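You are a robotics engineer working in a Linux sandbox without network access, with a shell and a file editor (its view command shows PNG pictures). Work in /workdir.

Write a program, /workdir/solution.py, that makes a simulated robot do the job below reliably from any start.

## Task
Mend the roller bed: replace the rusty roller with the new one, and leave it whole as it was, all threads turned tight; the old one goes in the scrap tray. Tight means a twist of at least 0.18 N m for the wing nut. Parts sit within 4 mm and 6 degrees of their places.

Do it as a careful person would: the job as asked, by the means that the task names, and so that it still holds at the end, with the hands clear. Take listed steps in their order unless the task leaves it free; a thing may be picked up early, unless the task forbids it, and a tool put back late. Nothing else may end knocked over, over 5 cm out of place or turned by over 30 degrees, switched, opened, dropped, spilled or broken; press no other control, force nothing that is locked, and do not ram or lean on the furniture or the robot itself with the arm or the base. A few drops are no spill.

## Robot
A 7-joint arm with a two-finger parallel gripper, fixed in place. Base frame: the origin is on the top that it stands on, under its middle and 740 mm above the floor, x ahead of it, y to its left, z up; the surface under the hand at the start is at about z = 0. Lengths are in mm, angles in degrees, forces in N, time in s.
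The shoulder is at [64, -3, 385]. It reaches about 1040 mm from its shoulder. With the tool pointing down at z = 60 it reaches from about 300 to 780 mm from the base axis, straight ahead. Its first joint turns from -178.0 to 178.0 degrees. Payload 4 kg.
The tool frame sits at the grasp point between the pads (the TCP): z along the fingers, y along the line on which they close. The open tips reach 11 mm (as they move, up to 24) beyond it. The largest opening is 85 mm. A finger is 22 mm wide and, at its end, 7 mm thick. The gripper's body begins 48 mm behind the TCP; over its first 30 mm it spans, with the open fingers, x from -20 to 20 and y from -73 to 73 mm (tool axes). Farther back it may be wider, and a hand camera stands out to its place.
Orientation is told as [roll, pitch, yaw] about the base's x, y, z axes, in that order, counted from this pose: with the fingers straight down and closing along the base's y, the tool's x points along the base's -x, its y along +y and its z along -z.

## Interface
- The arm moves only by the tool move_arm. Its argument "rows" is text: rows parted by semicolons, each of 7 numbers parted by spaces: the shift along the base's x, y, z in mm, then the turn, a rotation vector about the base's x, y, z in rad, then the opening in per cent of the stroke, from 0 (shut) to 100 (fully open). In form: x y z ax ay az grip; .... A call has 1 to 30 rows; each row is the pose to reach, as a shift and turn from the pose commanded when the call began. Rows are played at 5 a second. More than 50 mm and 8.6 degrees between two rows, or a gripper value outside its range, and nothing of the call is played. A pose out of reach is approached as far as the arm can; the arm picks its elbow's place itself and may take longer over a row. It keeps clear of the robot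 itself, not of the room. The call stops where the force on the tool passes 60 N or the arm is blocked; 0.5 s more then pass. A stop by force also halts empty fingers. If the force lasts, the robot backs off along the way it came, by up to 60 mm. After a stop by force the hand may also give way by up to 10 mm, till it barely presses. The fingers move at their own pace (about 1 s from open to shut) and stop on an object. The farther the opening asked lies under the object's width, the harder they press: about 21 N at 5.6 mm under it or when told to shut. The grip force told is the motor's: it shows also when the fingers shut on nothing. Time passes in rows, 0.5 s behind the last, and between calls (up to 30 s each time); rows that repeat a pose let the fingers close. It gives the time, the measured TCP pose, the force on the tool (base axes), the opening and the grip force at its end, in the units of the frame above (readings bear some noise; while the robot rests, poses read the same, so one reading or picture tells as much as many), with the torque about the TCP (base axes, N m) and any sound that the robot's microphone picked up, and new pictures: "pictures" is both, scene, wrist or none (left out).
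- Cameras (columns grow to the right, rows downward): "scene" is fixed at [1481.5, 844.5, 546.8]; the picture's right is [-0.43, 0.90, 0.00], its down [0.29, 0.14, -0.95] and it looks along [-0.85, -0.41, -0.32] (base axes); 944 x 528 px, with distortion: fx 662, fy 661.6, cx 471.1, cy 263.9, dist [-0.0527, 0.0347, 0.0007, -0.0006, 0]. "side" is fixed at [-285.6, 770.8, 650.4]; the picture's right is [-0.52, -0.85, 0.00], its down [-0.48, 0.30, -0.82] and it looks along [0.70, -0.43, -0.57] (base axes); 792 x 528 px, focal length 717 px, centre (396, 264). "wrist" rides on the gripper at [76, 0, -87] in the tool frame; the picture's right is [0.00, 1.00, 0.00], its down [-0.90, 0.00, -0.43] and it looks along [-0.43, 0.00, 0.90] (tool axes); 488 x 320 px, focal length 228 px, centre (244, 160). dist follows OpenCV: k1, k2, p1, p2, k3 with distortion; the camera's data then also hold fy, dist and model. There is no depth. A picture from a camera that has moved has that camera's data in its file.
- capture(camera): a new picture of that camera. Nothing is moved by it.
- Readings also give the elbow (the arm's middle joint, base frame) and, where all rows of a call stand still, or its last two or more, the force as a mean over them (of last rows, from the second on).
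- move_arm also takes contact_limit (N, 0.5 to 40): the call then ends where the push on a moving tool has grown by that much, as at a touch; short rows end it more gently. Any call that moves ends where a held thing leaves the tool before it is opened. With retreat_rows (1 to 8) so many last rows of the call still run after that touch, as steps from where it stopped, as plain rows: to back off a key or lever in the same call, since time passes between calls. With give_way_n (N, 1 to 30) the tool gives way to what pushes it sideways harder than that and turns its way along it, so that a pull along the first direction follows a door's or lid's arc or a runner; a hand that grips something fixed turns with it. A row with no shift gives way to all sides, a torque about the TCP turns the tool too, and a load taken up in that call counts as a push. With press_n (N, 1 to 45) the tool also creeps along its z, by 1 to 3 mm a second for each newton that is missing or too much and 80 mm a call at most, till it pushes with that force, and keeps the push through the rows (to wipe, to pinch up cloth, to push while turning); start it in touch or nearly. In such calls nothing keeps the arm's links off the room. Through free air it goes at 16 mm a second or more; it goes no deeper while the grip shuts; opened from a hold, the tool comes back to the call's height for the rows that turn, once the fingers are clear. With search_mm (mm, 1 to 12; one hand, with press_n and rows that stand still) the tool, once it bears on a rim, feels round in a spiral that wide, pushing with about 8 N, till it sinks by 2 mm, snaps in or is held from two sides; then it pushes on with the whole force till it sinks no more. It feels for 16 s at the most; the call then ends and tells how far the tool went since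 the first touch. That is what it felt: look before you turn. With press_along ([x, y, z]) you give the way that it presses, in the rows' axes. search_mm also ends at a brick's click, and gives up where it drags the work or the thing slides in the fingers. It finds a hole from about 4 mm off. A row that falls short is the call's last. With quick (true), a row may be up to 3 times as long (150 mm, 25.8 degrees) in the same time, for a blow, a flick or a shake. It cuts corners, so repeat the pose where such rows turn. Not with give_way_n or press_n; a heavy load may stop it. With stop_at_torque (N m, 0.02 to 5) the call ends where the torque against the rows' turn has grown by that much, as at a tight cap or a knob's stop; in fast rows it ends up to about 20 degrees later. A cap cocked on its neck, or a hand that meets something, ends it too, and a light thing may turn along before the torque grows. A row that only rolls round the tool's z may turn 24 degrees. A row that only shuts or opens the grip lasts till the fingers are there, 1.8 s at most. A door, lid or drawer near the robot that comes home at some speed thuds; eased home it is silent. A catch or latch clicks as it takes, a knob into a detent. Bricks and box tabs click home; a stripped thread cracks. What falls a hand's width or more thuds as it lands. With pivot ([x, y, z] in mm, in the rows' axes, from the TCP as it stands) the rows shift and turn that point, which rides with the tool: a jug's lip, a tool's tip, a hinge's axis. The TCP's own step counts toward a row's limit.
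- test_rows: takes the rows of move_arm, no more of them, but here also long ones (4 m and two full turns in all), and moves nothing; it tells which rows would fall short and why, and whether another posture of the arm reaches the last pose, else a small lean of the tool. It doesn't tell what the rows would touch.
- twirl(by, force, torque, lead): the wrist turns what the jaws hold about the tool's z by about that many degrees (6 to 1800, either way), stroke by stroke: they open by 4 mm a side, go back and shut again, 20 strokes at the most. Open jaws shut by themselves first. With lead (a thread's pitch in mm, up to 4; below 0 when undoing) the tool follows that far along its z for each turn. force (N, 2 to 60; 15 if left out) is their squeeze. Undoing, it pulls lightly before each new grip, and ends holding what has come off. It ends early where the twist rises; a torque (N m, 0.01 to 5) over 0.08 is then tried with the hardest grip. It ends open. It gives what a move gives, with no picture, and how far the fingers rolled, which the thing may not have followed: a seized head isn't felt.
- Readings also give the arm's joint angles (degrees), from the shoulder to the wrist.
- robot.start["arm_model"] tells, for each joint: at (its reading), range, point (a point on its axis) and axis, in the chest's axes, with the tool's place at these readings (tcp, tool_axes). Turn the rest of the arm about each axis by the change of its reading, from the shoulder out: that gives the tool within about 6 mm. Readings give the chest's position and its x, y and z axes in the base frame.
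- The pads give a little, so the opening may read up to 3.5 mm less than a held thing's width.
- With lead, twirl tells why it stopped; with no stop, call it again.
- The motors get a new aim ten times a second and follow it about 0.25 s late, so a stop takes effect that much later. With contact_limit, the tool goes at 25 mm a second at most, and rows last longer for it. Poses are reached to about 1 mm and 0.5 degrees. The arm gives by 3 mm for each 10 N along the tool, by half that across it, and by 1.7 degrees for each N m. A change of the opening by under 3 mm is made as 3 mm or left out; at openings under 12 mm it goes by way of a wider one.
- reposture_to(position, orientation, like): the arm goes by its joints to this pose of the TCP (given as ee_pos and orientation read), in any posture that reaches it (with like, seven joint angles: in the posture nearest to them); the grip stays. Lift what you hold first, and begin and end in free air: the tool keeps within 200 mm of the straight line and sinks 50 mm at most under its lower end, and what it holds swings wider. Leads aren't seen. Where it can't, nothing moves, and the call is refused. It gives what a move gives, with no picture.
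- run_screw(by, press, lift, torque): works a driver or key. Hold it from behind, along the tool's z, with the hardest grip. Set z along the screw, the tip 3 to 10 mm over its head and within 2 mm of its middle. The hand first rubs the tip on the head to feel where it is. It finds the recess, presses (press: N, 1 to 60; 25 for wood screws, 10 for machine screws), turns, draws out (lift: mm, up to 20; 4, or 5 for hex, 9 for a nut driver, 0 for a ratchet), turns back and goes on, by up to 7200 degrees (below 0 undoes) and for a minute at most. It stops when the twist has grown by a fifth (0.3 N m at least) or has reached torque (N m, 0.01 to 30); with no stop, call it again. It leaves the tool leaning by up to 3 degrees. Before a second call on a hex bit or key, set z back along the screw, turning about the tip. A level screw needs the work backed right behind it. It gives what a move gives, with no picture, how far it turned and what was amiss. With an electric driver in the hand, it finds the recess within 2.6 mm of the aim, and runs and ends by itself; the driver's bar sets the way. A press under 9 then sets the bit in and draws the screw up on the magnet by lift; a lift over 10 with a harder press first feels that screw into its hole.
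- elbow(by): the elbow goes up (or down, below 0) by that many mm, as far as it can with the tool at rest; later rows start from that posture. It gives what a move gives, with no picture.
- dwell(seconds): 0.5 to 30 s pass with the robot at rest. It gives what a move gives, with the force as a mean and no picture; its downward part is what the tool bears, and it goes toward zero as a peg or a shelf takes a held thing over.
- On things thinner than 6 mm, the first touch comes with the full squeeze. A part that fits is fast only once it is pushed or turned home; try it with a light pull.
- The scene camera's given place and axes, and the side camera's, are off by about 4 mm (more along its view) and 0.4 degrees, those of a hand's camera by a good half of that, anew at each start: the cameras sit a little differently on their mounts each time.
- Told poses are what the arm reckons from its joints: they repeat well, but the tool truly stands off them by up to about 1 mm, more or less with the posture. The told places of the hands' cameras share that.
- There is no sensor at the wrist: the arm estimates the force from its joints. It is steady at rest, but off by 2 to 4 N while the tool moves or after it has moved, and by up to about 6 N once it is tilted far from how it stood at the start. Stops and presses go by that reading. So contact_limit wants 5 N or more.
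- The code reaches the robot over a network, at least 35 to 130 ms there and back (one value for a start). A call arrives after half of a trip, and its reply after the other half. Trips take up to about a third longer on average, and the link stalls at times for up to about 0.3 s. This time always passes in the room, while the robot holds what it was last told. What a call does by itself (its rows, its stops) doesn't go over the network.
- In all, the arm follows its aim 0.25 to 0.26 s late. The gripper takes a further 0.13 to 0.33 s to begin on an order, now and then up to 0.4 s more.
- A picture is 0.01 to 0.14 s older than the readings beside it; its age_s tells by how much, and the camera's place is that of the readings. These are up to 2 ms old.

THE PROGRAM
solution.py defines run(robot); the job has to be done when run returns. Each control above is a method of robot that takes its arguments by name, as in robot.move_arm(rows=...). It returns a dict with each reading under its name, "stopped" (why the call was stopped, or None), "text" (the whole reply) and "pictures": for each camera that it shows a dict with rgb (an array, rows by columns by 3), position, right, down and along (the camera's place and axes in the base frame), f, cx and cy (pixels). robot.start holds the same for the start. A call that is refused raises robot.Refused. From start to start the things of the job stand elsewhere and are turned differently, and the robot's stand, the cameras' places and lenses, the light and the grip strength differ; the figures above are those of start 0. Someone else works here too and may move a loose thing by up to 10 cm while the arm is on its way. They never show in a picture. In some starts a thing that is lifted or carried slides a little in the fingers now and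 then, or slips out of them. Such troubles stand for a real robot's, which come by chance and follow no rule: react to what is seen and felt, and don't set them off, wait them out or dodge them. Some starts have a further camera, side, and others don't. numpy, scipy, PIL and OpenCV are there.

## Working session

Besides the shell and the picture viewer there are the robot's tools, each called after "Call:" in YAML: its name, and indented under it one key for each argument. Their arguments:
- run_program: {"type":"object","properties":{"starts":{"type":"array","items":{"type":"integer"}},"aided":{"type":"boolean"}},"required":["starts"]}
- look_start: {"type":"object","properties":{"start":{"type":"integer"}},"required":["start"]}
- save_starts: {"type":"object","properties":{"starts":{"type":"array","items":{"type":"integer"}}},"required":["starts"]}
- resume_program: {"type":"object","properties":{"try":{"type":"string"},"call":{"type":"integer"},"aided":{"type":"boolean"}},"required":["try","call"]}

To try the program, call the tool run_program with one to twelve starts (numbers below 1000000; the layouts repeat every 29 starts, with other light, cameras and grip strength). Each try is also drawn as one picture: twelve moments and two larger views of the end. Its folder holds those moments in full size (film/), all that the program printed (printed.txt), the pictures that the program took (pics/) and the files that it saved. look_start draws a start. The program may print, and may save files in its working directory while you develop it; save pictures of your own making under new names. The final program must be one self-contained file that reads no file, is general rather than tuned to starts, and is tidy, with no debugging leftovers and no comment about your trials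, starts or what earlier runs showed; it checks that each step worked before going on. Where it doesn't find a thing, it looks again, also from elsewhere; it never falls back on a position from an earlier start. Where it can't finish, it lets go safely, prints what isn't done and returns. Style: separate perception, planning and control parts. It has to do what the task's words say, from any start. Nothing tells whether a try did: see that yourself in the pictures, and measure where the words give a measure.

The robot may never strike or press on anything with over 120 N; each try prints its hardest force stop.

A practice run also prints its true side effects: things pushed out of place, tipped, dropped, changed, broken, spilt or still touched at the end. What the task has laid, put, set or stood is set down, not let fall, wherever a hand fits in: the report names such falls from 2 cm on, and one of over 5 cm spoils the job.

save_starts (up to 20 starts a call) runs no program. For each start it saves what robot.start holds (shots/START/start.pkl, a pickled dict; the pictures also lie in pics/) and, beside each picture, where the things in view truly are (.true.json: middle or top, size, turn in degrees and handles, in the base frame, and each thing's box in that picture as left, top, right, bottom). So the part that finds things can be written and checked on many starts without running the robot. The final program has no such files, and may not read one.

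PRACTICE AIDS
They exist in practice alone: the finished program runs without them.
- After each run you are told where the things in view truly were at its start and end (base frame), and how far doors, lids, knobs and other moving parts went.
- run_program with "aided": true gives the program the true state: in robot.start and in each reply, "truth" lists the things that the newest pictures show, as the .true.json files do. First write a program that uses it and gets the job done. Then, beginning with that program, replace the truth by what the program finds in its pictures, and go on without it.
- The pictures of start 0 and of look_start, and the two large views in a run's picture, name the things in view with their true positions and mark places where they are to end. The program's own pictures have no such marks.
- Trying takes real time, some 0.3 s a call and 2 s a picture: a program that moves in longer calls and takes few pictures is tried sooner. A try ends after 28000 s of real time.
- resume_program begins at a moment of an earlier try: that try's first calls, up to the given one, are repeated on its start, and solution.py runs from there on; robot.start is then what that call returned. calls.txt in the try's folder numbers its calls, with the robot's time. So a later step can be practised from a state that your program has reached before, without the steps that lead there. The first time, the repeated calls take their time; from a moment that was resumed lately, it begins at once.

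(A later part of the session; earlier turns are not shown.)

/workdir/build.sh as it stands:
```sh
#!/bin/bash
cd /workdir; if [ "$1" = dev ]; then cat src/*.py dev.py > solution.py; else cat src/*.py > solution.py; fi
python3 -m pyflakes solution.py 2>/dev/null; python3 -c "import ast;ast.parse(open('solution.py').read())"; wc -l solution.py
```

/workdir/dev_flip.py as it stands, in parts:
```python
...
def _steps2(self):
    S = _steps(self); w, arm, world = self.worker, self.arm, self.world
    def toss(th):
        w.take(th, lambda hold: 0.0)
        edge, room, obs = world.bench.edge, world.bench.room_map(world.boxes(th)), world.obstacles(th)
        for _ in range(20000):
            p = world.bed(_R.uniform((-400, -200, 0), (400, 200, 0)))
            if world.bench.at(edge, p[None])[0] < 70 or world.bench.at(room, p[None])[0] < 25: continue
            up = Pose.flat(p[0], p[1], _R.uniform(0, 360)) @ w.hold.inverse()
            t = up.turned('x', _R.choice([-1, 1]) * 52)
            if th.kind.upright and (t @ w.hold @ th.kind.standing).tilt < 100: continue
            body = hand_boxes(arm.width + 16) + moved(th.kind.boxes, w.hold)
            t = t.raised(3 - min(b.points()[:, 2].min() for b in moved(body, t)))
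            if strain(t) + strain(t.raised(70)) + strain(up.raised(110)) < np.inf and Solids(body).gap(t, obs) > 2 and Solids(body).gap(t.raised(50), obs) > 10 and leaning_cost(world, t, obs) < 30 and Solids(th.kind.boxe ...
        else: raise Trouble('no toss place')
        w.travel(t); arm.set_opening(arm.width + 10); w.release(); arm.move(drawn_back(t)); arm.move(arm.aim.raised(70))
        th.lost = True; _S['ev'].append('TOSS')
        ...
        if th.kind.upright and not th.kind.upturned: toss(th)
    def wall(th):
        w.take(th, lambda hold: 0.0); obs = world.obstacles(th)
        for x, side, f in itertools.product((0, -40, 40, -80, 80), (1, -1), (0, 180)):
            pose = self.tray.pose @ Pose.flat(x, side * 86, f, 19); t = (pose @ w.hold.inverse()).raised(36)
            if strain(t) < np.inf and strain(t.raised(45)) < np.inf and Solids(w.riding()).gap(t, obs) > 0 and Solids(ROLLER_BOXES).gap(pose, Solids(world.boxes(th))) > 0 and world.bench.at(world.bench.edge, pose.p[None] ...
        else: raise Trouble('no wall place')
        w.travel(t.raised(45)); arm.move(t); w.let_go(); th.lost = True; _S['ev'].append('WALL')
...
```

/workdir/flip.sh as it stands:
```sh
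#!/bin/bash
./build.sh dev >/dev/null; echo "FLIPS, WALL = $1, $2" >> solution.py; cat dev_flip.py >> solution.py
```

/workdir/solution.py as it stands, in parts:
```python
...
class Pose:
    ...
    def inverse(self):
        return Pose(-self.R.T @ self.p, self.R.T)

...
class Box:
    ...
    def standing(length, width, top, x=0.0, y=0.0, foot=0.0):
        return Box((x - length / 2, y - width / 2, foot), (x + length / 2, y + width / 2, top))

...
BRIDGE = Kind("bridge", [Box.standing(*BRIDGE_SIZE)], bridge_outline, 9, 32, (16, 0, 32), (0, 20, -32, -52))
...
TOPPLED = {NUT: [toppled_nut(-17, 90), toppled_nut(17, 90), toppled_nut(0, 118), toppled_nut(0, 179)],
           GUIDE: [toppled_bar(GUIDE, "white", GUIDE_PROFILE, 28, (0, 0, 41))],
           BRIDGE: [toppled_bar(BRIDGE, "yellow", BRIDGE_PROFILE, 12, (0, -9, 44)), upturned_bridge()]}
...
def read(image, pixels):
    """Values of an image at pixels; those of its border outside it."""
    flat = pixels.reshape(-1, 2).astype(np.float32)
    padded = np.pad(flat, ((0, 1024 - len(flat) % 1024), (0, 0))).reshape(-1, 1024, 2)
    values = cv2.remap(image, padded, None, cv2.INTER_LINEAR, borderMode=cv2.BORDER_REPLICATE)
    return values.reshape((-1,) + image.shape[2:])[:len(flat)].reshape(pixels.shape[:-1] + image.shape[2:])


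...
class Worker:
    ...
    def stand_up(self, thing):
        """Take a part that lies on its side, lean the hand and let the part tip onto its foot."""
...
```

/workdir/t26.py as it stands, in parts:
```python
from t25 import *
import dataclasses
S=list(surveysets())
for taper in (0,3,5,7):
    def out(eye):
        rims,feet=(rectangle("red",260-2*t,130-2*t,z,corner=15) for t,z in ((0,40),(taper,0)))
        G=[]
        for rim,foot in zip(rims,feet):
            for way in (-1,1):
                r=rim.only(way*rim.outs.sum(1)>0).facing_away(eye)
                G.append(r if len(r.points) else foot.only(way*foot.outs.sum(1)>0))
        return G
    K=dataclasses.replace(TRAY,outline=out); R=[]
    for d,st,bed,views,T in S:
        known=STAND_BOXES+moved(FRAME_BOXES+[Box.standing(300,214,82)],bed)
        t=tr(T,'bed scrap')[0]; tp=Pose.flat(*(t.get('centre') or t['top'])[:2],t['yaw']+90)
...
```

```bash
cd /workdir && sed -n 300,580p src/20_plan.py
```

```text
def leaning_cost(world, tool, obstacles):
    """The cost of leaning the hand far: for the room that the forearm needs and for the ranges of the wrist's joints."""
    wrist = tool.backed(WRIST_TO_TCP).p
    joints = np.unwrap([wrist_joints(at) for at in line(straightened(tool).raised(HOVER), tool)], period=360, axis=0)
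    return (tightness(FOREARM_ROOM.gap(Pose(wrist), obstacles), 0, 30) + tightness(world.leeway(wrist), 0, 60)
            + tightness(joints[:, 1].min(), 12, 30) + tightness(185 - np.abs(joints).max(), 0, 35))


def taking_cost(world, kind, tool, opening, obstacles):
    """The cost of a tool pose for taking a thing, but for the arm's strain."""
    cost = pinching_cost(tool, kind.width, obstacles) or hand_cost(tool, opening, obstacles)
    return cost + (leaning_cost(world, tool, obstacles) if cost < np.inf and tool.tilt < 150 and not kind.round else 0)


def usual_holds(kind, shifts):
    """(cost, hold) for the ways to hold a thing with the hand about upright."""
    return [(1.5 * abs(askew) + abs(along) * (1 if kind.round else 4) + higher * (2 if kind.round else 20) + 2.5 * abs(pitch),
             usual_hold(kind, flip, along, higher, pitch).turned("z", askew))
            for flip, askew, along, higher, pitch in itertools.product(
                (0, 180), (0, -15, 15, -30, 30) if kind is NUT else (0,), shifts,
                (0, 5) if kind.round else (0, 2.5), (0, -10, 10, -20, 20))]


def plan_grip(world, thing, onward):
    """The best free grip of a thing, or None. `onward(hold)` is the cost of what is to follow."""
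    kind, obstacles, options, later = thing.kind, world.obstacles(thing), [], {}
    holds = usual_holds(kind, (0,) if thing.seated else kind.shifts) + (leaning_holds(kind) if kind.upright is NUT else [])
    for cost, hold in holds:
        for more, pose in rolled(kind, thing.pose):
            tool = pose @ hold.inverse()
            more += strain(tool) + strain(tool.backed(HOVER)) + 250 * sum(tool.distance(other) < 24 for other in thing.tried)
            options += [(cost + more + 2 * less, Grip(pose, hold, usual_opening(kind) - less)) for less in (0, 4, 8)]

    def extra(grip):
        cost = taking_cost(world, kind, grip.tool, grip.opening, obstacles) + 60 * (SIGHT_LINE.gap(grip.tool, obstacles) < 0)
        if cost < np.inf and grip.hold not in later:
            later[grip.hold] = min(400.0, onward(grip.hold))
        return cost + later.get(grip.hold, 0.0)

    return cheapest(options, extra)[1]


def plan_setting(world, thing, hold, goal):
    """The cost and the pose, alike to `goal`, in which a held thing is best set down."""
    obstacles, tool = world.obstacles(thing), hold.inverse()
    options = [(cost + strain(pose @ tool) + strain((pose @ tool).raised(70)), pose) for cost, pose in alike(thing.kind, goal)]
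    return cheapest(options, lambda pose: hand_cost(pose @ tool, thing.kind.width + 10, obstacles))


def free_places(world, thing, kind, near, boxes, step, yaws):
    """(cost, level pose) for the places on the bench that have room for a thing and a short, safe way to them."""
    bench, room, hazard = world.bench, world.room_map(boxes), world.hazard_map(thing)
    centres = disc(world.bed.p, bench.REACH - 40, step)
    centres = centres[(bench.at(room, centres) > 15) & (bench.at(bench.edge, centres) > 20)]
    ways = near.p + (centres - near.p)[:, None] * np.linspace(0, 1, 24)[:, None]
    far = np.linalg.norm((centres - near.p)[:, :2], axis=1) * bench.at(hazard, ways).mean(1)
    far += STUD_TOP * bench.at(hazard, centres) + 2 * np.maximum(0, 80 - world.leeway(centres))
    poses = with_yaws(centres, near.yaw + yaws)
    half = np.max([box.points().max(0) for box in kind.boxes], 0)
    spine = placed(poses, grid(np.linspace(-1, 1, 13) * (half[0] - half[1] / 2), [0], [0]))
    spare_room, spare_edge = (bench.at(distances, spine).min(1) - half[1] for distances in (room, bench.edge))
    bare = bench.at(bench.bare, spine).mean(1)
    costs = (np.add.outer(far, 0.6 * np.abs(yaws)).ravel()
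             + 10 * np.maximum(0, 32 - spare_room) + 4 * np.maximum(0, 50 - spare_edge) + 400 * (1 - bare))
    fit = (spare_room > 7) & (spare_edge > 12) & (bare > 0.6)
    return [(cost, (*row, kind.lying_z)) for cost, row in zip(costs[fit], poses[fit])]


def places_on_bed(world, kind, near):
    """(cost, level pose) for a side guide that lies across the outer rollers, or the bridge across the guides."""
    poses = [Pose.flat(end * x, 0, 90, GUIDE_TOP) for x in range(55, 106, 10) for end in (-1, 1) if kind is BRIDGE]
    for first, last, shift in grid(range(-60, 61, 15), range(-60, 61, 15), range(-32, 33, 16)) if kind is GUIDE else ():
        yaw = np.degrees(np.arctan2(last - first, SLOTS_X[-1] - SLOTS_X[0]))
        poses.append(Pose.flat(0, (first + last) / 2, yaw, SLOT_Z + ROLLER_RADIUS) @ Pose((shift, 0, 0)))
    poses = [(300 + 2 * abs(wrap(pose.yaw, 90)), world.bed @ pose.turned("z", flip)) for pose in poses for flip in (0, 180)]
    return [(cost + pose.distance(near), (*pose.p[:2], pose.yaw, pose.p[2])) for cost, pose in poses]


def retaking_cost(world, kind, pose, obstacles, holds=None):
    """The cost of taking a thing from a pose in one of some holds; by default with the hand upright."""
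    tools = [(cost, pose @ hold.inverse()) for cost, hold in holds or [(0, usual_hold(kind, flip)) for flip in (0, 180)]]
    return cheapest([(cost + strain(tool) + strain(tool.raised(90)), tool) for cost, tool in tools],
                    lambda tool: taking_cost(world, kind, tool, usual_opening(kind) - 4, obstacles))[0]


def awkward_frame(thing):
    """However a thing is rolled: an upright frame in its middle, and its corners in that frame."""
    corners = thing.pose(thing.kind.boxes[0].points())
    frame = Pose(corners.mean(0), unrolled(thing.pose).R)
    return frame, frame.local(corners)


def plan_any_grip(world, thing):
    """A Grip from above, or None, for a thing that offers none of the usual ones. The thing may turn as the fingers shut."""
    kind, obstacles, (frame, corners), grips = thing.kind, world.obstacles(thing), awkward_frame(thing), []
    top = corners[:, 2].max()
    heights = np.maximum(top + np.array((-9, -3) if kind.round else (-2, 4, 11)), NUT.grip[2] - frame.p[2])
    shifts = (0, -4, 4, -8, 8) if kind.small else np.linspace(-0.65, 0.65, 13) * kind.reach
    spots = [(along, height, kind.round and kind.width) for along in shifts for height in set(heights)]
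    spots += [(end * (ROLLER_BODY / 2 + 16), heights[1], AXLE_WIDTH) for end in (-1, 1) if kind.round]
    for yaw, (along, height, width), pitch, roll in itertools.product(
            range(0, 360, 15 if kind.small else 180), spots, (0, -12, 12, -24, 24), (0, -12, 12)):
        tool = hand_down(turn("z", yaw) @ (along, 0, height), yaw).turned("y", pitch).turned("x", roll)
        width, tool = width or np.ptp(tool.local(corners)[:, 1]), frame @ tool
        cost = 40 * abs(along) / kind.reach + 3 * (height - heights.min()) + abs(pitch) + 3 * abs(roll) + strain(tool)
        cost += 60 * (abs(along) > MOST_OFF_MIDDLE) + 250 * sum(tool.distance(other) < 24 for other in thing.tried)
        grips += [(cost + 3 * less, (Grip(thing.pose, tool.inverse() @ thing.pose, width + 12 - less), width)) for less in (0, 7)]
    _, best = cheapest(grips, lambda option: pinching_cost(option[0].tool, option[1], obstacles),
                       lambda option: hand_cost(option[0].tool, option[0].opening, obstacles))
    return best and best[0]


def can_lift(thing, grip):
    return abs(thing.pose.local(grip.tool.p)[0]) < MOST_OFF_MIDDLE and not under_stand(thing.kind, thing.pose)


def plan_freeing(world, thing, grip):
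    """The tool's pose, or None, for leaving a thing in the open. If it cannot be lifted, it is to be drawn there."""
    kind, obstacles, (frame, corners) = thing.kind, world.obstacles(thing), awkward_frame(thing)
    tool = (frame.inverse() @ grip.tool).raised(-corners[:, 2].min() - kind.lying_z)
    riding, start = Solids(hand_boxes(grip.opening) + moved(kind.boxes, grip.hold)), grip.tool.raised(3)
    least = min(riding.gap(start, obstacles), 2) - 0.5

    def place_cost(place):
        pose = Pose.flat(*place)
        if strain(pose @ tool) == np.inf or under_stand(kind, pose):
            return np.inf
        return hand_cost(pose @ tool, grip.opening, obstacles) + 2 * retaking_cost(world, kind, pose, obstacles)

    def way_cost(place):
        way = [] if can_lift(thing, grip) else line(start, (Pose.flat(*place) @ tool).raised(3), 8)
        return np.inf if any(riding.gap(at, obstacles) < least for at in way) else 0.0

    yaws = np.arange(-90, 91, 30 if kind.small else 10)
    _, place = cheapest(free_places(world, thing, kind, frame, world.boxes(thing) + world.blocked, 8, yaws), place_cost, way_cost)
    return place and Pose.flat(*place) @ tool


def plan_parking(world, thing, near, holds):
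    """The cost and the place on the bench, or None, where a thing in one of the holds is best set down.

    It leaves room for the others and for the hand at each of them.
    """
    kind, others = thing.kind, [other for other in world.things if other is not thing]
    waiting = [box for other in others if other.parking for box in moved(other.kind.boxes, other.parking)]
    hands = Solids([box for other in others if other.kind.width for pose in (other.pose, other.parking) if pose
                    for box in moved(finger_boxes(usual_opening(other.kind)), pose @ usual_hold(other.kind).inverse())])
    boxes = world.boxes(*([] if thing.seated else [thing])) + waiting + world.blocked
    obstacles, on_the_way = Solids(boxes), world.obstacles(*[other for other in world.things if other.seated], thing)
    body, hand = Solids(kind.boxes), Solids(hand_boxes(usual_opening(kind)))
    ridings = {hold: Solids(hand_boxes(kind.width) + moved(kind.boxes, hold)) for _, hold in holds}

    def tool_at(place, hold):
        return Pose.flat(*place) @ hold.inverse()

    @functools.lru_cache(maxsize=None)
    def must_climb(x, y, yaw, hold):
        way = arc(near.at_height(STUD_TOP + 10) @ hold.inverse(), tool_at((x, y, yaw, STUD_TOP + 10), hold), 40)
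        return any(ridings[hold].gap(at, on_the_way) < 5 for at in way)

    @functools.lru_cache(maxsize=None)
    def body_cost(place):
        pose = Pose.flat(*place)
        if body.gap(pose, hands) < 5 or not open_above(body, pose, obstacles):
            return np.inf
        return 2 * retaking_cost(world, kind, pose, obstacles, kind.small and leaning_holds(kind)) if kind.upright else 0.0

    def reach_cost(option):
        tool = tool_at(*option)
        return 2 * strain(tool) if strain(tool.raised(130)) < np.inf else np.inf

    def way_cost(option):
        (x, y, yaw, _), hold = option
        return 500 * (thing.seated and must_climb(x // 24 * 24 + 12, y // 24 * 24 + 12, yaw // 15 * 15 + 7.5, hold))

    def room_cost(option):
        tool = tool_at(*option)
        return 2 * tightness(min(hand.gap(at, obstacles) for at in (tool, tool.raised(HOVER))), 6, 20)

    step, yaws = (8, np.arange(-120, 121, 30 if kind is NUT else 7.5)) if thing.seated else (16, np.arange(-180, 180, 15))
    options = [(cost + more, (place, hold))
               for cost, place in free_places(world, thing, kind, near, boxes, step, yaws) for more, hold in holds]
    cost, best = cheapest(options, reach_cost, way_cost, room_cost, lambda option: body_cost(option[0]))
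    return cost, best and Pose.flat(*best[0])


def plan_waiting(world, bars, nuts):
    """Choose where the parts that are to come off the bed will wait; the long ones first, in the order that suits all best."""
    @functools.lru_cache(maxsize=None)
    def choose(order):
        """The cost and the places if the things choose in this order."""
        if not order:
            return 0.0, {}
        thing, (total, places) = order[-1], choose(order[:-1])
        for other in bars + nuts:
            other.parking = places.get(other)
        holds = [(8 * abs(pitch), usual_hold(thing.kind, flip, pitch=pitch)) for flip in (0, 180) for pitch in (0, -20, 20)]
        holds = [(cost + strain(thing.pose @ hold.inverse()), hold) for cost, hold in holds]
        cost, place = plan_parking(world, thing, thing.pose, [pair for pair in holds if pair[0] < np.inf])
        return total + cost, {**places, thing: place}

    _, order = cheapest([(choose(order)[0], order) for order in itertools.permutations(bars)],
                        lambda order: choose(order + tuple(nuts))[0] - choose(order)[0])
    if order is None:
        raise Trouble("there is no room on the bench for the parts")
    for thing, place in choose(order + tuple(nuts))[1].items():
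        thing.parking = place


def tipping_hold(kind, hold):
    """For a toppled part in the hand: where it will stand, in the tool's frame, if let go well past its tipping point."""
    down = unit(-kind.standing.R[2] * (1, 1, 0))
    spin = Rotation.from_rotvec(np.radians(release_tilt(kind)) * np.cross((0, 0, 1), down)).as_matrix()
    _, half_width, height = kind.upright.boxes[0].high
    return hold @ kind.standing @ Pose().swung(half_width * down, spin).raised(max(0.0, -height * spin[2, 2])).inverse()


def tipping_drop(kind, hold):
    """How far over the bench a toppled part still is when the leaning hand gets down to it."""
    hand = moved(hand_boxes(kind.width), tipping_hold(kind, hold).inverse())
    return max(0.0, -min(box.points()[:, 2].min() for box in hand))


def tipping_cost(kind, hold):
    """Infinite if a toppled part cannot be stood up in this hold."""
    if tipping_hold(kind, hold).tilt < 180 - MOST_LEAN:
        return np.inf
    return tightness(-tipping_drop(kind, hold), -8 if kind.small or kind.upturned else -2, 0)


def drawn_back(tool):
    """A leaning hand, moved level away from what it held."""
    return tool.shifted(-30 * tool.R[:, 2] * (1, 1, 0))


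def plan_tipping(world, thing, hold):
    """Where a toppled part in this hold is to stand up, and the tool's pose for that; None if there is no room."""
    kind, upright, boxes = thing.kind, thing.kind.upright, world.boxes(thing) + world.blocked
    near, obstacles = thing.pose @ kind.standing, Solids(boxes)
    body, hand = Solids(upright.boxes), Solids(hand_boxes(kind.width + 7))
    height = max(1.5, tipping_drop(kind, hold)) if kind.small else 0.0
    tools = [Pose.flat(0, 0, flip, height) @ tipping_hold(kind, hold.turned("z", flip)).inverse()
             for flip in (0, 180)[:1 + kind.symmetric]]

    def extra(option):
        pose = Pose.flat(*option[0])
        tool, over = pose @ option[1], 10.0 * (pose.p[2] > 0)
        cost = strain(tool) + strain(drawn_back(tool)) + strain(drawn_back(tool).raised(110))
        if cost == np.inf or body.gap(pose.raised(over), obstacles) < 7 or not open_above(body, pose, obstacles):
            return np.inf
        cost += tightness(min(hand.gap(at.raised(up), obstacles) for at in (tool, drawn_back(tool)) for up in (over, HOVER)), 6, 20)
        if cost < np.inf:
            cost += leaning_cost(world, drawn_back(tool), obstacles)
        return cost + (retaking_cost(world, upright, pose, obstacles) if cost < np.inf else 0)

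    places = places_on_bed(world, upright, near)
    if kind.small or not kind.upturned:     # the upturned bridge is held so low that a finger has to pass under it
        places += free_places(world, thing, upright, near, boxes, 12, np.arange(-180, 180, 10))
    _, best = cheapest([(cost, (row, tool)) for cost, row in places for tool in tools], extra)
    return best and (Pose.flat(*best[0]), Pose.flat(*best[0]) @ best[1])


def plan_scrapping(world, roller, hold, tray):
    """The cost and the pose in which a held roller is let go in the tray, as low as the leaning hand allows."""
    hand, body, tool = Solids(hand_boxes(roller.kind.width + 8)), Solids(ROLLER_BOXES), hold.inverse()
    obstacles, around, walls = world.obstacles(roller), Solids(world.boxes(roller, tray)), Solids(tray.boxes[:4])
    options = []
    for along, across, yaw in itertools.product((0, -8, 8, -16, 16, -22, 22), range(-32, 33, 8), (0, -10, 10)):
        goal = tray.pose @ Pose.flat(along, across, yaw, TRAY_FLOOR + ROLLER_RADIUS)
        cost = abs(along) + 0.5 * abs(across) + 2 * abs(yaw) + tightness(body.gap(goal, walls), 2.5, 12)
        if cost < np.inf and open_above(body, goal, around):
            options += [(cost + more + strain(pose @ tool) + strain((pose @ tool).raised(HOVER)), pose)
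                        for more, pose in alike(roller.kind, goal)]
    options = [(cost + 4 * lift, pose.raised(lift)) for cost, pose in options if cost < np.inf for lift in range(0, 18, 2)]
    return cheapest(options, lambda pose: tightness(hand.gap(pose @ tool, obstacles), 1.5, 3))
```

```bash
cd /workdir && cat src/00_head.py src/05_shapes.py
```

```text
"""Mend the roller bed: swap the rusty roller for the new one and rebuild the bed.

Perception finds the things in the pictures, planning chooses grips, parking places
and paths, control moves the arm, and the job strings the steps together.
Lengths are in mm, angles in degrees, and everything is in the robot's base frame
unless it is said to be in a thing's own frame.
"""
import copy
import functools
import heapq
import itertools
from dataclasses import dataclass

import cv2
import numpy as np
from scipy import ndimage
from scipy.spatial.transform import Rotation


class Trouble(Exception):
    """A step cannot be done."""


class Setback(Trouble):
    """A step went wrong, but may be tried again."""


class Blocked(Setback):
    """The hand does not get where it should."""


class Lost(Setback):
    """A thing is not where it should be, on the bench or in the hand."""

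    def __init__(self, thing):
        super().__init__(f"the {thing.kind.name} is not where it should be")
        thing.lost = True


# ======================================================================================
# Geometry
# ======================================================================================

def turn(axis, degrees):
    """Rotation matrix about the axis 'x', 'y' or 'z'."""
    return Rotation.from_euler(axis, degrees, degrees=True).as_matrix()


def wrap(degrees, period=360.0):
    return (degrees + period / 2) % period - period / 2


def unit(vector):
    return vector / np.linalg.norm(vector, axis=-1, keepdims=True)


def grid(xs, ys, zs):
    """All combinations of the given coordinates, as rows."""
    return np.stack(np.meshgrid(xs, ys, zs, indexing="ij"), -1).reshape(-1, 3).astype(float)


def disc(centre, radius, step):
    """Grid points on the bench around a centre."""
    offsets = np.arange(-radius, radius + 1, step)
    points = grid(offsets, offsets, [0])
    return points[np.linalg.norm(points, axis=1) <= radius] + (centre[0], centre[1], 0)


def with_yaws(centres, yaws):
    """Level poses, as rows of x, y and yaw."""
    return np.column_stack([np.repeat(centres[:, :2], len(yaws), 0), np.tile(yaws, len(centres))])


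def placed(poses, points):
    """Points of a thing's frame for each of many level poses."""
    c, s = np.cos(np.radians(poses[:, 2:])), np.sin(np.radians(poses[:, 2:]))
    x, y, z = points.T
    return np.stack([poses[:, :1] + c * x - s * y, poses[:, 1:2] + s * x + c * y, z + 0 * c], -1)


class Pose:
    """A frame: its origin p and its axes, the columns of R."""

    def __init__(self, p=(0, 0, 0), R=None):
        self.p = np.array(p, float)
        self.R = np.eye(3) if R is None else np.array(R, float)

    @staticmethod
    def flat(x, y, yaw, z=0.0):
        return Pose((x, y, z), turn("z", yaw))

    @property
    def yaw(self):
        return float(np.degrees(np.arctan2(self.R[1, 0], self.R[0, 0])))

    @property
    def tilt(self):
        return float(np.degrees(np.arccos(np.clip(self.R[2, 2], -1, 1))))

    def __call__(self, points):
        return np.asarray(points, float) @ self.R.T + self.p

    def __matmul__(self, other):
        return Pose(self(other.p), self.R @ other.R)

    def inverse(self):
        return Pose(-self.R.T @ self.p, self.R.T)

    def local(self, points):
        return (np.asarray(points, float) - self.p) @ self.R

    def shifted(self, shift):
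        return Pose(self.p + shift, self.R)

    def raised(self, height):
        return self.shifted((0, 0, height))

    def at_height(self, z):
        return self.raised(z - self.p[2])

    def backed(self, distance):
        """This frame moved back along its own z."""
        return self.shifted(-distance * self.R[:, 2])

    def turned(self, axis, degrees):
        """This frame turned about one of its own axes."""
        return Pose(self.p, self.R @ turn(axis, degrees))

    def swung(self, point, spin):
        """This frame turned about a point by a rotation matrix."""
        return Pose(point + spin @ (self.p - point), spin @ self.R)

    def nudged(self, change):
        """This frame moved in its own axes by three shifts and three turns."""
        return self @ Pose(change[:3], Rotation.from_rotvec(np.radians(change[3:])).as_matrix())

    def toward(self, other, share):
        spin = Rotation.from_matrix(self.R.T @ other.R).as_rotvec()
        return Pose(self.p + share * (other.p - self.p), self.R @ Rotation.from_rotvec(share * spin).as_matrix())

    def distance(self, other):
        return float(np.linalg.norm(other.p - self.p))

    def angle(self, other):
        return float(np.degrees(Rotation.from_matrix(other.R @ self.R.T).magnitude()))

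    def near(self, other, distance, angle):
        return self.distance(other) < distance and self.angle(other) < angle


class Box:
    """A box between two corners of a frame."""

    def __init__(self, low, high, frame=Pose()):
        self.low, self.high, self.frame = np.minimum(low, high) * 1.0, np.maximum(low, high) * 1.0, frame

    @staticmethod
    def standing(length, width, top, x=0.0, y=0.0, foot=0.0):
        return Box((x - length / 2, y - width / 2, foot), (x + length / 2, y + width / 2, top))

    def points(self, count=2):
        """A lattice through the box; by default its corners."""
        return self.frame(grid(*np.linspace(self.low, self.high, count).T))


def moved(boxes, pose):
    return [Box(box.low, box.high, pose @ box.frame) for box in boxes]


class Solids:
    """Boxes, stacked for quick tests."""

    def __init__(self, boxes):
        self.centres = np.array([box.frame((box.low + box.high) / 2) for box in boxes])
        self.axes = np.array([box.frame.R for box in boxes])
        self.halves = np.array([(box.high - box.low) / 2 for box in boxes])

    def hold(self, points):
        """Which of the points lie within these boxes."""
        local = np.einsum("pfi,fia->pfa", points[:, None] - self.centres, self.axes)
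        return (np.abs(local) < self.halves).all(-1).any(-1)

    def gap(self, pose, fixed):
        """The least gap between these boxes, riding on a pose, and fixed ones; below 0 if they meet."""
        axes = pose.R @ self.axes
        apart = fixed.centres - pose(self.centres)[:, None]
        cosines = np.abs(axes.transpose(0, 2, 1)[:, None] @ fixed.axes)
        own = np.abs(apart @ axes) - self.halves[:, None] - np.einsum("mfab,fb->mfa", cosines, fixed.halves)
        other = (np.abs(np.einsum("mfi,fib->mfb", apart, fixed.axes)) - fixed.halves
                 - np.einsum("mfab,ma->mfb", cosines, self.halves))
        return float(np.maximum(own.max(-1), other.max(-1)).min())


# ======================================================================================
# The shapes of the things. The bed's frame has x along the guides, its origin on the
# bench. A part's frame has x along it; its origin is under its middle, a roller's in it.
# ======================================================================================

RAIL_Y, RAIL_TOP, PIN_X, PIN_TOP = 95.0, 54.0, 132.5, 70.0
GUIDE_SIZE, BRIDGE_SIZE = (300.0, 24.0, 28.0), (216.0, 32.0, 30.0)
PIN_HOLE_RADIUS, STUD_HOLE_RADIUS = 4.5, 5.15
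GUIDE_TOP = RAIL_TOP + GUIDE_SIZE[2]
BRIDGE_TOP = GUIDE_TOP + BRIDGE_SIZE[2]
STUD_TOP, THREAD_TOP, PITCH = 127.0, 119.7, 1.25
SLOTS_X, SLOT_Z = (-96.0, -32.0, 32.0, 96.0), 47.0
ROLLER_RADIUS, ROLLER_BODY, ROLLER_LENGTH, AXLE_WIDTH = 19.0, 156.0, 200.0, 10.0
NUT_SIZE, HUB_TOP, WING_HALF, WING_TIP_Z = (40.0, 17.0, 21.7), 10.8, 1.9, 14.7
FOOT_RADIUS, HUB_RADIUS, BORE_RADIUS = 8.3, 6.8, 3.5
REST_SIZE = (130.0, 70.0, 8.0)
TRAY_SIZE, TRAY_FLOOR = (260.0, 130.0, 40.0), 4.0
LEAFLET_WIDTH, LEAFLET_DEPTH, LEAFLET_SHEET, LEAFLET_LEAN = 420.0, 193.0, 300.0, 27.7

# Seen from the side: the corners (x, z) of the half at x > 0, from the foot up.
GUIDE_PROFILE = [(0, 0), (150, 0), (150, 28), (0, 28)]
BRIDGE_PROFILE = [(0, 18), (82, 18), (82, 0), (108, 0), (108, 30), (0, 30)]
NUT_PROFILE = [(0, 0), (8.3, 0), (8, 2), (17.5, 6), (20, 12), (20, 17.5), (17.5, 21.7), (13.8, 21.7), (6.5, 11), (0, 11)]

FRAME_BOXES = ([Box.standing(GUIDE_SIZE[0], GUIDE_SIZE[1], RAIL_TOP, y=y) for y in (-RAIL_Y, RAIL_Y)]
               + [Box.standing(34, 274, 12, x=x) for x in (-127, 127)]
               + [Box.standing(8, 8, STUD_TOP, y=y) for y in (-RAIL_Y, RAIL_Y)]
               + [Box.standing(8, 8, PIN_TOP, x, y) for x in (-PIN_X, PIN_X) for y in (-RAIL_Y, RAIL_Y)])
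ROLLER_BOXES = [Box.standing(ROLLER_BODY + 4, 2 * ROLLER_RADIUS, ROLLER_RADIUS, foot=-ROLLER_RADIUS),
                Box.standing(ROLLER_LENGTH, AXLE_WIDTH, AXLE_WIDTH / 2, foot=-AXLE_WIDTH / 2)]
REST_BOXES = [Box.standing(*REST_SIZE)] + [Box.standing(17, 62, 20, x=x) for x in (-56.5, 56.5)]
TRAY_BOXES = ([Box.standing(TRAY_SIZE[0], 5, TRAY_SIZE[2], y=side * (TRAY_SIZE[1] - 5) / 2) for side in (-1, 1)]
              + [Box.standing(5, TRAY_SIZE[1], TRAY_SIZE[2], x=end * (TRAY_SIZE[0] - 5) / 2) for end in (-1, 1)]
              + [Box.standing(*TRAY_SIZE[:2], TRAY_FLOOR)])
LEAFLET_BOXES = [Box((-LEAFLET_WIDTH / 2, 0, 0), (LEAFLET_WIDTH / 2, 6, LEAFLET_SHEET), Pose(R=turn("x", -LEAFLET_LEAN))),
                 Box.standing(LEAFLET_WIDTH, LEAFLET_DEPTH - 100, 190, y=LEAFLET_DEPTH / 2 + 50)]
STAND_BOXES = [Box.standing(240, 436, 97, foot=55), Box.standing(230, 230, 55),
               Box.standing(70, 70, 900, y=150), Box.standing(110, 110, 420, x=60)]


def tip_reach(opening):
    """How far the finger tips stand beyond the TCP."""
    return float(np.interp(opening, (0, 24, 38, 50, 68, 85), (24, 24, 22.5, 20.5, 16.5, 11)))


def finger_boxes(opening):
    """The fingers and their links, in the tool's frame."""
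    half, tip = opening / 2, tip_reach(opening)
    boxes = [Box((-20, -58 - half / 3, -95), (20, 58 + half / 3, tip - 75))]
    for side in (-1, 1):
        boxes += [Box((-11, side * half, tip - 14), (11, side * (half + 7.5), tip)),
                  Box((-11, side * half, tip - 38), (11, side * (half + 13), tip - 14)),
                  Box((-18, side * (half + 1), tip - 46), (18, side * (half + 22), tip - 38)),
                  Box((-18, side * (half + 1), tip - 75), (18, side * (half + 32), tip - 46))]
    return boxes


def hand_boxes(opening):
    """The fingers, the gripper's body with what is mounted on it, and the wrist."""
    return finger_boxes(opening) + [Box((-20, -30, -76), (20, 30, -48)),
                                    Box((-62, -40, -150), (40, 40, -76)), Box((35, -16, -125), (100, 16, -80)),
                                    Box((0, -48, -170), (88, 48, -135)), Box((-55, -55, -365), (55, 55, -140))]


class Edges:
    """Points on the border of a patch that is bright in a tone, with the border's run and outward way."""

    def __init__(self, tone, points, runs, outs):
        self.tone, self.points = tone, np.asarray(points, float)
        self.runs = np.broadcast_to(runs, self.points.shape).astype(float)
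        self.outs = np.broadcast_to(outs, self.points.shape).astype(float)

    def only(self, keep):
        return Edges(self.tone, self.points[keep], self.runs[keep], self.outs[keep])

    def moved(self, pose):
        return Edges(self.tone, pose(self.points), self.runs @ pose.R.T, self.outs @ pose.R.T)

    def facing_away(self, eye):
        """The part whose side face is hidden from the eye, so that the border is a clean one."""
        return self.only(np.sum(unit(eye - self.points) * self.outs, 1) < 0.03)


def rectangle(tone, length, width, z, corner=3.0):
    """The sides and the ends of a level rectangle."""
    sides = grid(np.linspace(-1, 1, int(length / 4)) * (length / 2 - corner), [-width / 2, width / 2], [z])
    ends = grid([-length / 2, length / 2], np.linspace(-1, 1, int(width / 2.5)) * (width / 2 - corner), [z])
    return [Edges(tone, sides, (1, 0, 0), np.sign(sides) * (0, 1, 0)), Edges(tone, ends, (0, 1, 0), np.sign(ends) * (1, 0, 0))]


def circle(tone, centre, radius, hollow=False, count=16):
    angles = np.arange(count) * 2 * np.pi / count
    rays = np.column_stack([np.cos(angles), np.sin(angles), 0 * angles])
    return Edges(tone, centre + radius * rays, np.cross((0, 0, 1), rays), -rays if hollow else rays)


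def bar_outline(tone, size, holes, eye):
    return ([edges.facing_away(eye) for edges in rectangle(tone, *size)]
            + [circle(tone, (x, 0, size[2]), radius, hollow=True) for x, radius in holes])


def guide_outline(eye):
    return bar_outline("white", GUIDE_SIZE, [(-PIN_X, PIN_HOLE_RADIUS), (0, STUD_HOLE_RADIUS), (PIN_X, PIN_HOLE_RADIUS)], eye)


def bridge_outline(eye):
    return bar_outline("yellow", BRIDGE_SIZE, [(-RAIL_Y, STUD_HOLE_RADIUS), (RAIL_Y, STUD_HOLE_RADIUS)], eye)


def bed_outline(eye):
    """The edges of the whole bed that its nuts and bridge leave free."""
    seat = Pose.flat(0, 0, 90, GUIDE_TOP)
    outline = [edges.moved(seat) for edges in bar_outline("yellow", BRIDGE_SIZE, (), seat.local(eye))]
    for y in (-RAIL_Y, RAIL_Y):
        seat = Pose((0, y, RAIL_TOP))
        outline += [edges.only(np.abs(edges.points[:, 0]) > 35).moved(seat) for edges in guide_outline(seat.local(eye))]
    return outline


def roller_outline(tone, eye):
    """The two sides of a roller and the near halves of its end rims."""
    def rays(angles):
        return np.column_stack([0 * angles, np.sin(angles), np.cos(angles)])

    toward, graze = np.arctan2(eye[1], eye[2]), np.arccos(min(1.0, ROLLER_RADIUS / np.hypot(eye[1], eye[2])))
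    sides = np.repeat(rays(toward + np.array([-graze, graze])), 24, 0)
    along = np.tile(grid(np.linspace(-1, 1, 24) * (ROLLER_BODY / 2 - 4), [0], [0]), (2, 1))
    arc = rays(toward + np.linspace(-0.7, 0.7, 12) * graze)
    return ([Edges(tone, along + ROLLER_RADIUS * sides, (1, 0, 0), sides)]
            + [Edges(tone, ROLLER_RADIUS * arc + (end * ROLLER_BODY / 2, 0, 0), np.cross((1, 0, 0), arc), (end, 0, 0))
               for end in (-1, 1)])


def nut_outline(eye):
    """The ring on top of the hub and the tips of the wings."""
    ring = circle("steel", (0, 0, HUB_TOP), HUB_RADIUS, count=24)
    tips = grid([-17, -16, -15, -14, 14, 15, 16, 17], [-WING_HALF, WING_HALF], [NUT_SIZE[2]])
    return [ring.only(np.abs(ring.points[:, 1]) > 2.5), circle("steel", (0, 0, HUB_TOP), BORE_RADIUS, hollow=True),
            Edges("steel", tips, (1, 0, 0), np.sign(tips) * (0, 1, 0))]


def upturned_nut_outline(eye):
    """The ring of the foot and the lower rims of the wings."""
    ring = circle("steel", (0, 0, 0), FOOT_RADIUS, count=24)
    rims = grid([-16, -14.5, -13, -11.5, 11.5, 13, 14.5, 16], [-WING_HALF, WING_HALF], [0])
    rims[:, 2] = np.interp(np.abs(rims[:, 0]), *np.transpose(NUT_PROFILE[2:4]))
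    return [ring.only(np.abs(ring.points[:, 1]) > 2.5), circle("steel", (0, 0, 0), BORE_RADIUS, hollow=True),
            Edges("steel", rims, (1, 0, 0), np.sign(rims) * (0, 1, 0))]


def side_outline(tone, profile, y, step):
    """The border of a part's side face, which lies at this y: its steep stretches, its upper and its lower ones."""
    rows = []
    for (x0, z0), (x1, z1) in zip(profile, profile[1:]):
        length = np.hypot(x1 - x0, z1 - z0)
        count, dx, dz = int(np.ceil(length / min(step, length / 4 + 1))), (x1 - x0) / length, (z1 - z0) / length
        rows += [[(end * (x0 + dx * s), y, z0 + dz * s), (end * dx, 0, dz), (end * dz, 0, -dx)]
                 for s in (np.arange(count) + 0.5) * length / count for end in (-1, 1)]
    edges = Edges(tone, *np.transpose(rows, (1, 0, 2)))
    steep = np.abs(edges.outs[:, 0]) > 0.7
    return [edges.only(steep)] + [edges.only(~steep & (way * edges.outs[:, 2] > 0)) for way in (1, -1)]


def tray_outline(eye):
    return [edges.only(way * edges.outs.sum(1) > 0).facing_away(eye)
            for edges in rectangle("red", *TRAY_SIZE, corner=15) for way in (-1, 1)]


def rest_outline(eye):
    return rectangle("wood", *REST_SIZE)


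def leaflet_outline(eye):
    """The foot and the lower sides of the sheet. Its frame lies at the middle of its foot, y to its back."""
    slope = turn("x", -LEAFLET_LEAN)[:, 2]
    foot = Edges("white", grid(np.linspace(-0.48, 0.48, 40) * LEAFLET_WIDTH, [0], [2]), (1, 0, 0), (0, -1, 0))
    return [foot] + [Edges("white", np.outer(np.linspace(10, 200, 20), slope) + (side * LEAFLET_WIDTH / 2, 0, 0),
                           slope, (side, 0, 0)) for side in (-1, 1)]


@dataclass(frozen=True, eq=False)
class Kind:
    """What things of one sort share. A part that lies on its side is a sort of its own."""
    name: str
    boxes: list
    outline: object
    grain: float                # the step of a search for it
    width: float = 0.0          # between the pads
    grip: tuple = (0, 0, 0)     # the TCP's usual place in its frame
    shifts: tuple = (0,)        # how far from there it may be taken, along its x
    round: bool = False
    symmetric: bool = True      # the same when turned half round
    upright: object = None      # if it lies on its side: the Kind that it is when it stands,
    standing: Pose = None       # and the frame of that Kind in its own

    @property
    def lying_z(self):
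        """The height of its frame over what it lies on."""
        return ROLLER_RADIUS if self.round else 0.0

    @property
    def reach(self):
        """How far it spreads from its frame."""
        return max(np.linalg.norm(box.points()[:, :2], axis=1).max() for box in self.boxes)

    @property
    def core(self):
        """Points well inside its main body."""
        box = self.boxes[0]
        margin = np.minimum(6, (box.high - box.low) / 2)
        return Box(box.low + margin, box.high - margin, box.frame).points(9)

    @property
    def small(self):
        return self.reach < 40

    @property
    def upturned(self):
        return bool(self.upright) and self.standing.tilt > 150


def toppled_bar(kind, tone, profile, width, grip):
    """A bar that lies on its side. It is taken by the upper rims of its top and its underside."""
    _, thickness, height = kind.boxes[0].high - kind.boxes[0].low
    standing = Pose((0, height / 2, thickness / 2), turn("x", 90))
    border = [edges.moved(standing) for edges in side_outline(tone, profile, thickness / 2, 4)]
    arch = border[2].only(np.abs(border[2].points[:, 1]) < height / 2 - 1)
    return Kind(kind.name, moved(kind.boxes, standing), lambda eye: [edges.facing_away(eye) for edges in border] + [arch],
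                kind.grain, width, grip, (0, 15, -15, 30), False, not len(arch.points), kind, standing)


def upturned_bridge():
    """The bridge with its feet up. It is taken by its plate."""
    (foot_x, foot_height), (sides, ends) = BRIDGE_PROFILE[1], rectangle("yellow", *BRIDGE_SIZE)
    plate = sides.only(np.abs(sides.points[:, 0]) < foot_x - 4).moved(Pose((0, 0, -foot_height)))
    feet = sides.only(np.abs(sides.points[:, 0]) > foot_x + 2)

    def outline(eye):
        return [edges.facing_away(eye) for edges in (plate, feet)] + bridge_outline(eye)[1:]

    return Kind(BRIDGE.name, BRIDGE.boxes, outline, BRIDGE.grain, BRIDGE.width, (0, 0, 26), (0, 15, -15, 30),
                upright=BRIDGE, standing=Pose((0, 0, BRIDGE_SIZE[2]), turn("x", 179.9)))


def toppled_nut(roll, tilt):
    """A nut that rests on its hub and one wing, or on both wings. It is taken by the wing tips, which lie over its frame."""
    axes = turn("z", 90) @ turn("y", roll) @ turn("x", tilt)
    hull = np.concatenate([circle("steel", (0, 0, z), 8).points for z in (0, HUB_TOP)]
                          + [grid([-x, x], [-WING_HALF, WING_HALF], [z]) for x, z in NUT_PROFILE]) @ axes.T
    standing = Pose((-WING_TIP_Z * axes[0, 2], 0, -hull[:, 2].min()), axes)
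    border = side_outline("steel", NUT_PROFILE, WING_HALF, 1.5)
    wings = [edges.only(np.abs(edges.points[:, 0]) > FOOT_RADIUS) for edges in border]
    foot_line = border[2].only(border[2].points[:, 2] == 0)

    def outline(eye):
        groups = upturned_nut_outline(eye)
        if tilt < 150:
            groups = wings + (groups[:2] if unit(standing.local(eye))[2] < -0.3 else [foot_line])
        return [edges.moved(standing) for edges in groups]

    return Kind(NUT.name, [Box(hull.min(0) + standing.p, hull.max(0) + standing.p)], outline,
                NUT.grain, 39.4, (0, 0, 23), (0,), False, False, NUT, standing)


NUT = Kind("wing nut", [Box.standing(*NUT_SIZE)], nut_outline, 2.2, 16.7, (0, 0, 26))
GUIDE = Kind("side guide", [Box.standing(*GUIDE_SIZE)], guide_outline, 7, 24, (0, 0, 30), (0, 25, -25, 50))
BRIDGE = Kind("bridge", [Box.standing(*BRIDGE_SIZE)], bridge_outline, 9, 32, (16, 0, 32), (0, 20, -32, -52))
NEW_ROLLER, RUSTY_ROLLER = (
    Kind(name, ROLLER_BOXES, functools.partial(roller_outline, tone), 11, 38, (4, 0, 10), (0, 12, 24, 36, 48), True)
    for name, tone in (("new roller", "steel"), ("rusty roller", "rust")))
TRAY = Kind("scrap tray", TRAY_BOXES, tray_outline, 20)
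REST = Kind("roller rest", REST_BOXES, rest_outline, 8)
LEAFLET = Kind("leaflet", LEAFLET_BOXES, leaflet_outline, 20, symmetric=False)
TOPPLED = {NUT: [toppled_nut(-17, 90), toppled_nut(17, 90), toppled_nut(0, 118), toppled_nut(0, 179)],
           GUIDE: [toppled_bar(GUIDE, "white", GUIDE_PROFILE, 28, (0, 0, 41))],
           BRIDGE: [toppled_bar(BRIDGE, "yellow", BRIDGE_PROFILE, 12, (0, -9, 44)), upturned_bridge()]}


@dataclass(eq=False)
class Thing:
    """One thing of the job: where it is, where it belongs on the bed and where it is to wait."""
    kind: Kind
    pose: Pose
    seat: Pose = None
    parking: Pose = None
    lost: bool = False
    tried: tuple = ()           # the tool's poses in which the fingers have failed to take it

    @property
    def boxes(self):
        return moved(self.kind.boxes, self.pose)

    @property
    def seated(self):
        return self.pose is self.seat
```

```bash
cd /workdir && python3 - <<'E'
s=open('dev_flip.py').read()
a=s.index("    def toss(th):"); b=s.index("    def wall(th):")
s=s[:a]+'''    import dataclasses
    side, up = TOPPLED[BRIDGE]
    K1 = dataclasses.replace(BRIDGE, upright=side, standing=side.standing.inverse(), grip=(0, 0, 41), symmetric=False, shifts=(0, 15, -15))
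    K2 = dataclasses.replace(side, upright=up, standing=side.standing @ up.standing.inverse())
    def flip(th):
        for _ in range(4):
            if th.kind is up: break
            real = th.kind; th.kind = K1 if th.kind is BRIDGE else K2; _S['ev'].append('FLIP')
            try: w.stand_up(th)
            except Setback:
                th.kind = real; raise
            _S['ev'].append('up' if th.kind is up else 'side' if th.kind is side else 'upright')
        th.parking = None
'''+s[b:]
open('dev_flip.py','w').write(s)
E
cat dev.py; ./flip.sh 1 1; tail -5 solution.py
```

```text
# ---- development logging ----
import time as _time, pickle as _pickle, traceback as _tb
np.set_printoptions(precision=1, suppress=True, linewidth=220)
_L = open('log.txt', 'w'); _C = open('all.txt', 'w'); _S = dict(depth=0, n=0, job=None, looks=[], ev=[])
def _log(*a): print('  ' * _S['depth'] + ' '.join(str(x) for x in a), file=_L, flush=True)
def _p(p):
    if p is None or p is False: return str(p)
    return '%s%s' % (p.p, Rotation.from_matrix(p.R).as_euler('xyz', degrees=True))
def _h(h): return 'None' if h is None else '%s%s' % (h.p, Rotation.from_matrix(TOOL_DOWN.T @ turn('z', 180) @ h.R).as_rotvec(degrees=True))
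_note = Arm.note
def _note2(self, r):
    _note(self, r); _S['n'] += 1
    print('#%d t%.1f' % (_S['n'] - 1, r['t']), _p(self.pose), 'aim', _p(getattr(self, 'aim', None)), 'F', r['force'], 'T', r['wrist_torque'], 'w', self.width, np.array(r['joint angles']).round(), (r['stopped'] or '')[:60], file=_C, flush=True)
    if _S['n'] > 1 and (r['stopped'] or r.get('sounds') or r.get('sound')):
        _log('#%d t%.0f' % (_S['n'] - 1, r['t']), self.pose.p, 'F', r['force'], 'Tz', self.twist, 'w', self.width, (r['stopped'] or '')[:110], r.get('sounds') or r.get('sound') or '')
Arm.note = _note2
_play = Arm.play
def _play2(self, *a, **k):
    r = _play(self, *a, **k)
    if not r and not self.reading['stopped']: _log('SHORT #%d' % (_S['n'] - 1), _p(self.pose), self.reading['text'][:420].replace('\n', ' | '))
    return r
Arm.play = _play2
_look = Arm.look
def _look2(self):
    v = _look(self); w = _S['job'].worker
    _S['looks'].append(dict(n=_S['n'] - 1, pic={k: x for k, x in self.reading['pictures']['wrist'].items() if k != 'rgb'}, mount=self.mount, tool=(self.pose.p, self.pose.R), width=self.width,
        truth=self.reading.get('truth'), held=w.held and w.held.kind.name, hold=w.held and (w.hold.p, w.hold.R)))
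    return v
Arm.look = _look2
def _true(kind, pose):
    T = _S['job'].arm.reading.get('truth') or []
    name = {'bridge': 'gauge bridge'}.get(kind.name, kind.name)
    if kind.upright: kind, pose = kind.upright, pose @ kind.standing
    T = [t for t in T if t['name'] == name]
    if not T or pose is None: return ''
    c = pose((0, 0, 0 if kind.round else kind.boxes[0].high[2] / 2))
    t = min(T, key=lambda t: np.linalg.norm(c - t['centre']))
    return 'ERR %s yaw %.1f tilt %s' % (c - t['centre'], wrap(pose.yaw - t['yaw'] - (0 if kind in (NUT, GUIDE) else 90), 180), t['tilt'])
def _wrap(cls, name, show=None):
    f = getattr(cls, name)
    def g(self, *a, **k):
        th = [x for x in a if isinstance(x, Thing)]
        _log('>', name, th[0].kind.name if th else '', '#%d' % (_S['n'] - 1)); _S['depth'] += 1
        if name in ('locate', 'stand_up', 'get_free'): _S['ev'].append('%s %s #%d' % (name, th[0].kind.name, _S['n'] - 1))
        if name == 'back_off': _S['ev'].append('back #%d' % (_S['n'] - 1))
        _S['q'] = 0
        try:
            r = f(self, *a, **k)
            if show: _log('=', show(self, r, *a))
            return r
        except Exception as e:
            _log('!', repr(e)); raise
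        finally: _S['depth'] -= 1
    setattr(cls, name, g)
def _after(cls, name, show):
    f = getattr(cls, name)
    def g(self, *a, **k):
        _S['q'] = 0; r = f(self, *a, **k); _log(name, '#%d' % (_S['n'] - 1), show(self, r, *a)); return r
    setattr(cls, name, g)
_fit = fit_edges
def fit_edges(*a, **k):
    r = _fit(*a, **k); _S['q'] = max(r[1], _S.get('q', 0)); return r
_after(Worker, 'inspect', lambda s, r: '%s q%.2f %s %s' % (r, _S['q'], _h(s.hold), _true(s.held.kind, s.arm.pose @ s.hold)))
_after(Worker, 'still_there', lambda s, r, t, g, d: '%s q%.2f %s %s' % (r, _S['q'], _p(g.pose), _true(t.kind, g.pose)))
_wrap(Worker, 'see_again', lambda s, r, t: 'q%.2f %s %s' % (_S['q'], t.seat and _p(t.seat.inverse() @ r), _true(t.kind, r)))
_after(NutTurner, 'rises', lambda s, r: '%s %s' % (r, s.arm.pose.p))
_after(NutTurner, 'grip', lambda s, r: '%s w%s' % (s.arm.pose.p - s.nut.seat.p, s.arm.width))
for _n in ('take', 'park', 'let_go', 'lift', 'stand_up', 'back_off', 'get_free'): _wrap(Worker, _n)
_unflip = Arm.reposture
def _unflip2(self, t):
    _S['ev'].append('REPOSTURE #%d' % (_S['n'] - 1)); _unflip(self, t)
Arm.reposture = _unflip2
_wrap(Worker, 'insert', lambda s, r, *a: r)
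_wrap(Worker, 'locate', lambda s, r, t: '%s %s %s' % ('TOPPLED' if t.kind.upright else '', _p(t.pose), _true(t.kind, t.pose)))
for _n in ('undo', 'put_on', 'tighten', 'felt_on_stud', 'reach', 'bring'): _wrap(NutTurner, _n, lambda s, r: r)
for _n in ('remove', 'scrap', 'fit', 'fasten', 'lay_in_tray'): _wrap(Job, _n)
_wrap(Job, 'survey', lambda s, r: '%s mount %s\n' % (_p(s.world.bed), s.arm.mount) + '\n'.join('    %s %s -> %s' % (t.kind.name, _p(t.pose), _p(t.parking)) for t in s.world.things))
_ch = Worker.check_hold
def _ch2(self):
    try: _ch(self)
    except Lost as e:
        _S['ev'].append('DROP %s #%d z%.0f' % (str(e)[4:16], _S['n'] - 1, self.arm.pose.p[2])); raise
Worker.check_hold = _ch2
def run(robot):
    _S['job'] = Job(robot)
    try: _S['job'].run()
    except Exception: print(_tb.format_exc()[-700:])
    print('; '.join(_S['ev']), 'calls', _S['n'], 't', _S['job'].arm.reading['t'])
    _pickle.dump(_S['looks'], open('looks.pkl', 'wb'))
            if strain(t) < np.inf and strain(t.raised(45)) < np.inf and Solids(w.riding()).gap(t, obs) > 0 and Solids(ROLLER_BOXES).gap(pose, Solids(world.boxes(th))) > 0 and world.bench.at(world.bench.edge, pose.p[None])[0] > 50: break
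        else: raise Trouble('no wall place')
        w.travel(t.raised(45)); arm.move(t); w.let_go(); th.lost = True; _S['ev'].append('WALL')
    return S[:3] + [('flip', self.bridge, flip), ('again', self.bridge, self.remove)] * FLIPS + (S[3:5] + [('wall', self.rusty, wall)] + S[5:6]) * WALL
Job.steps = _steps2
```

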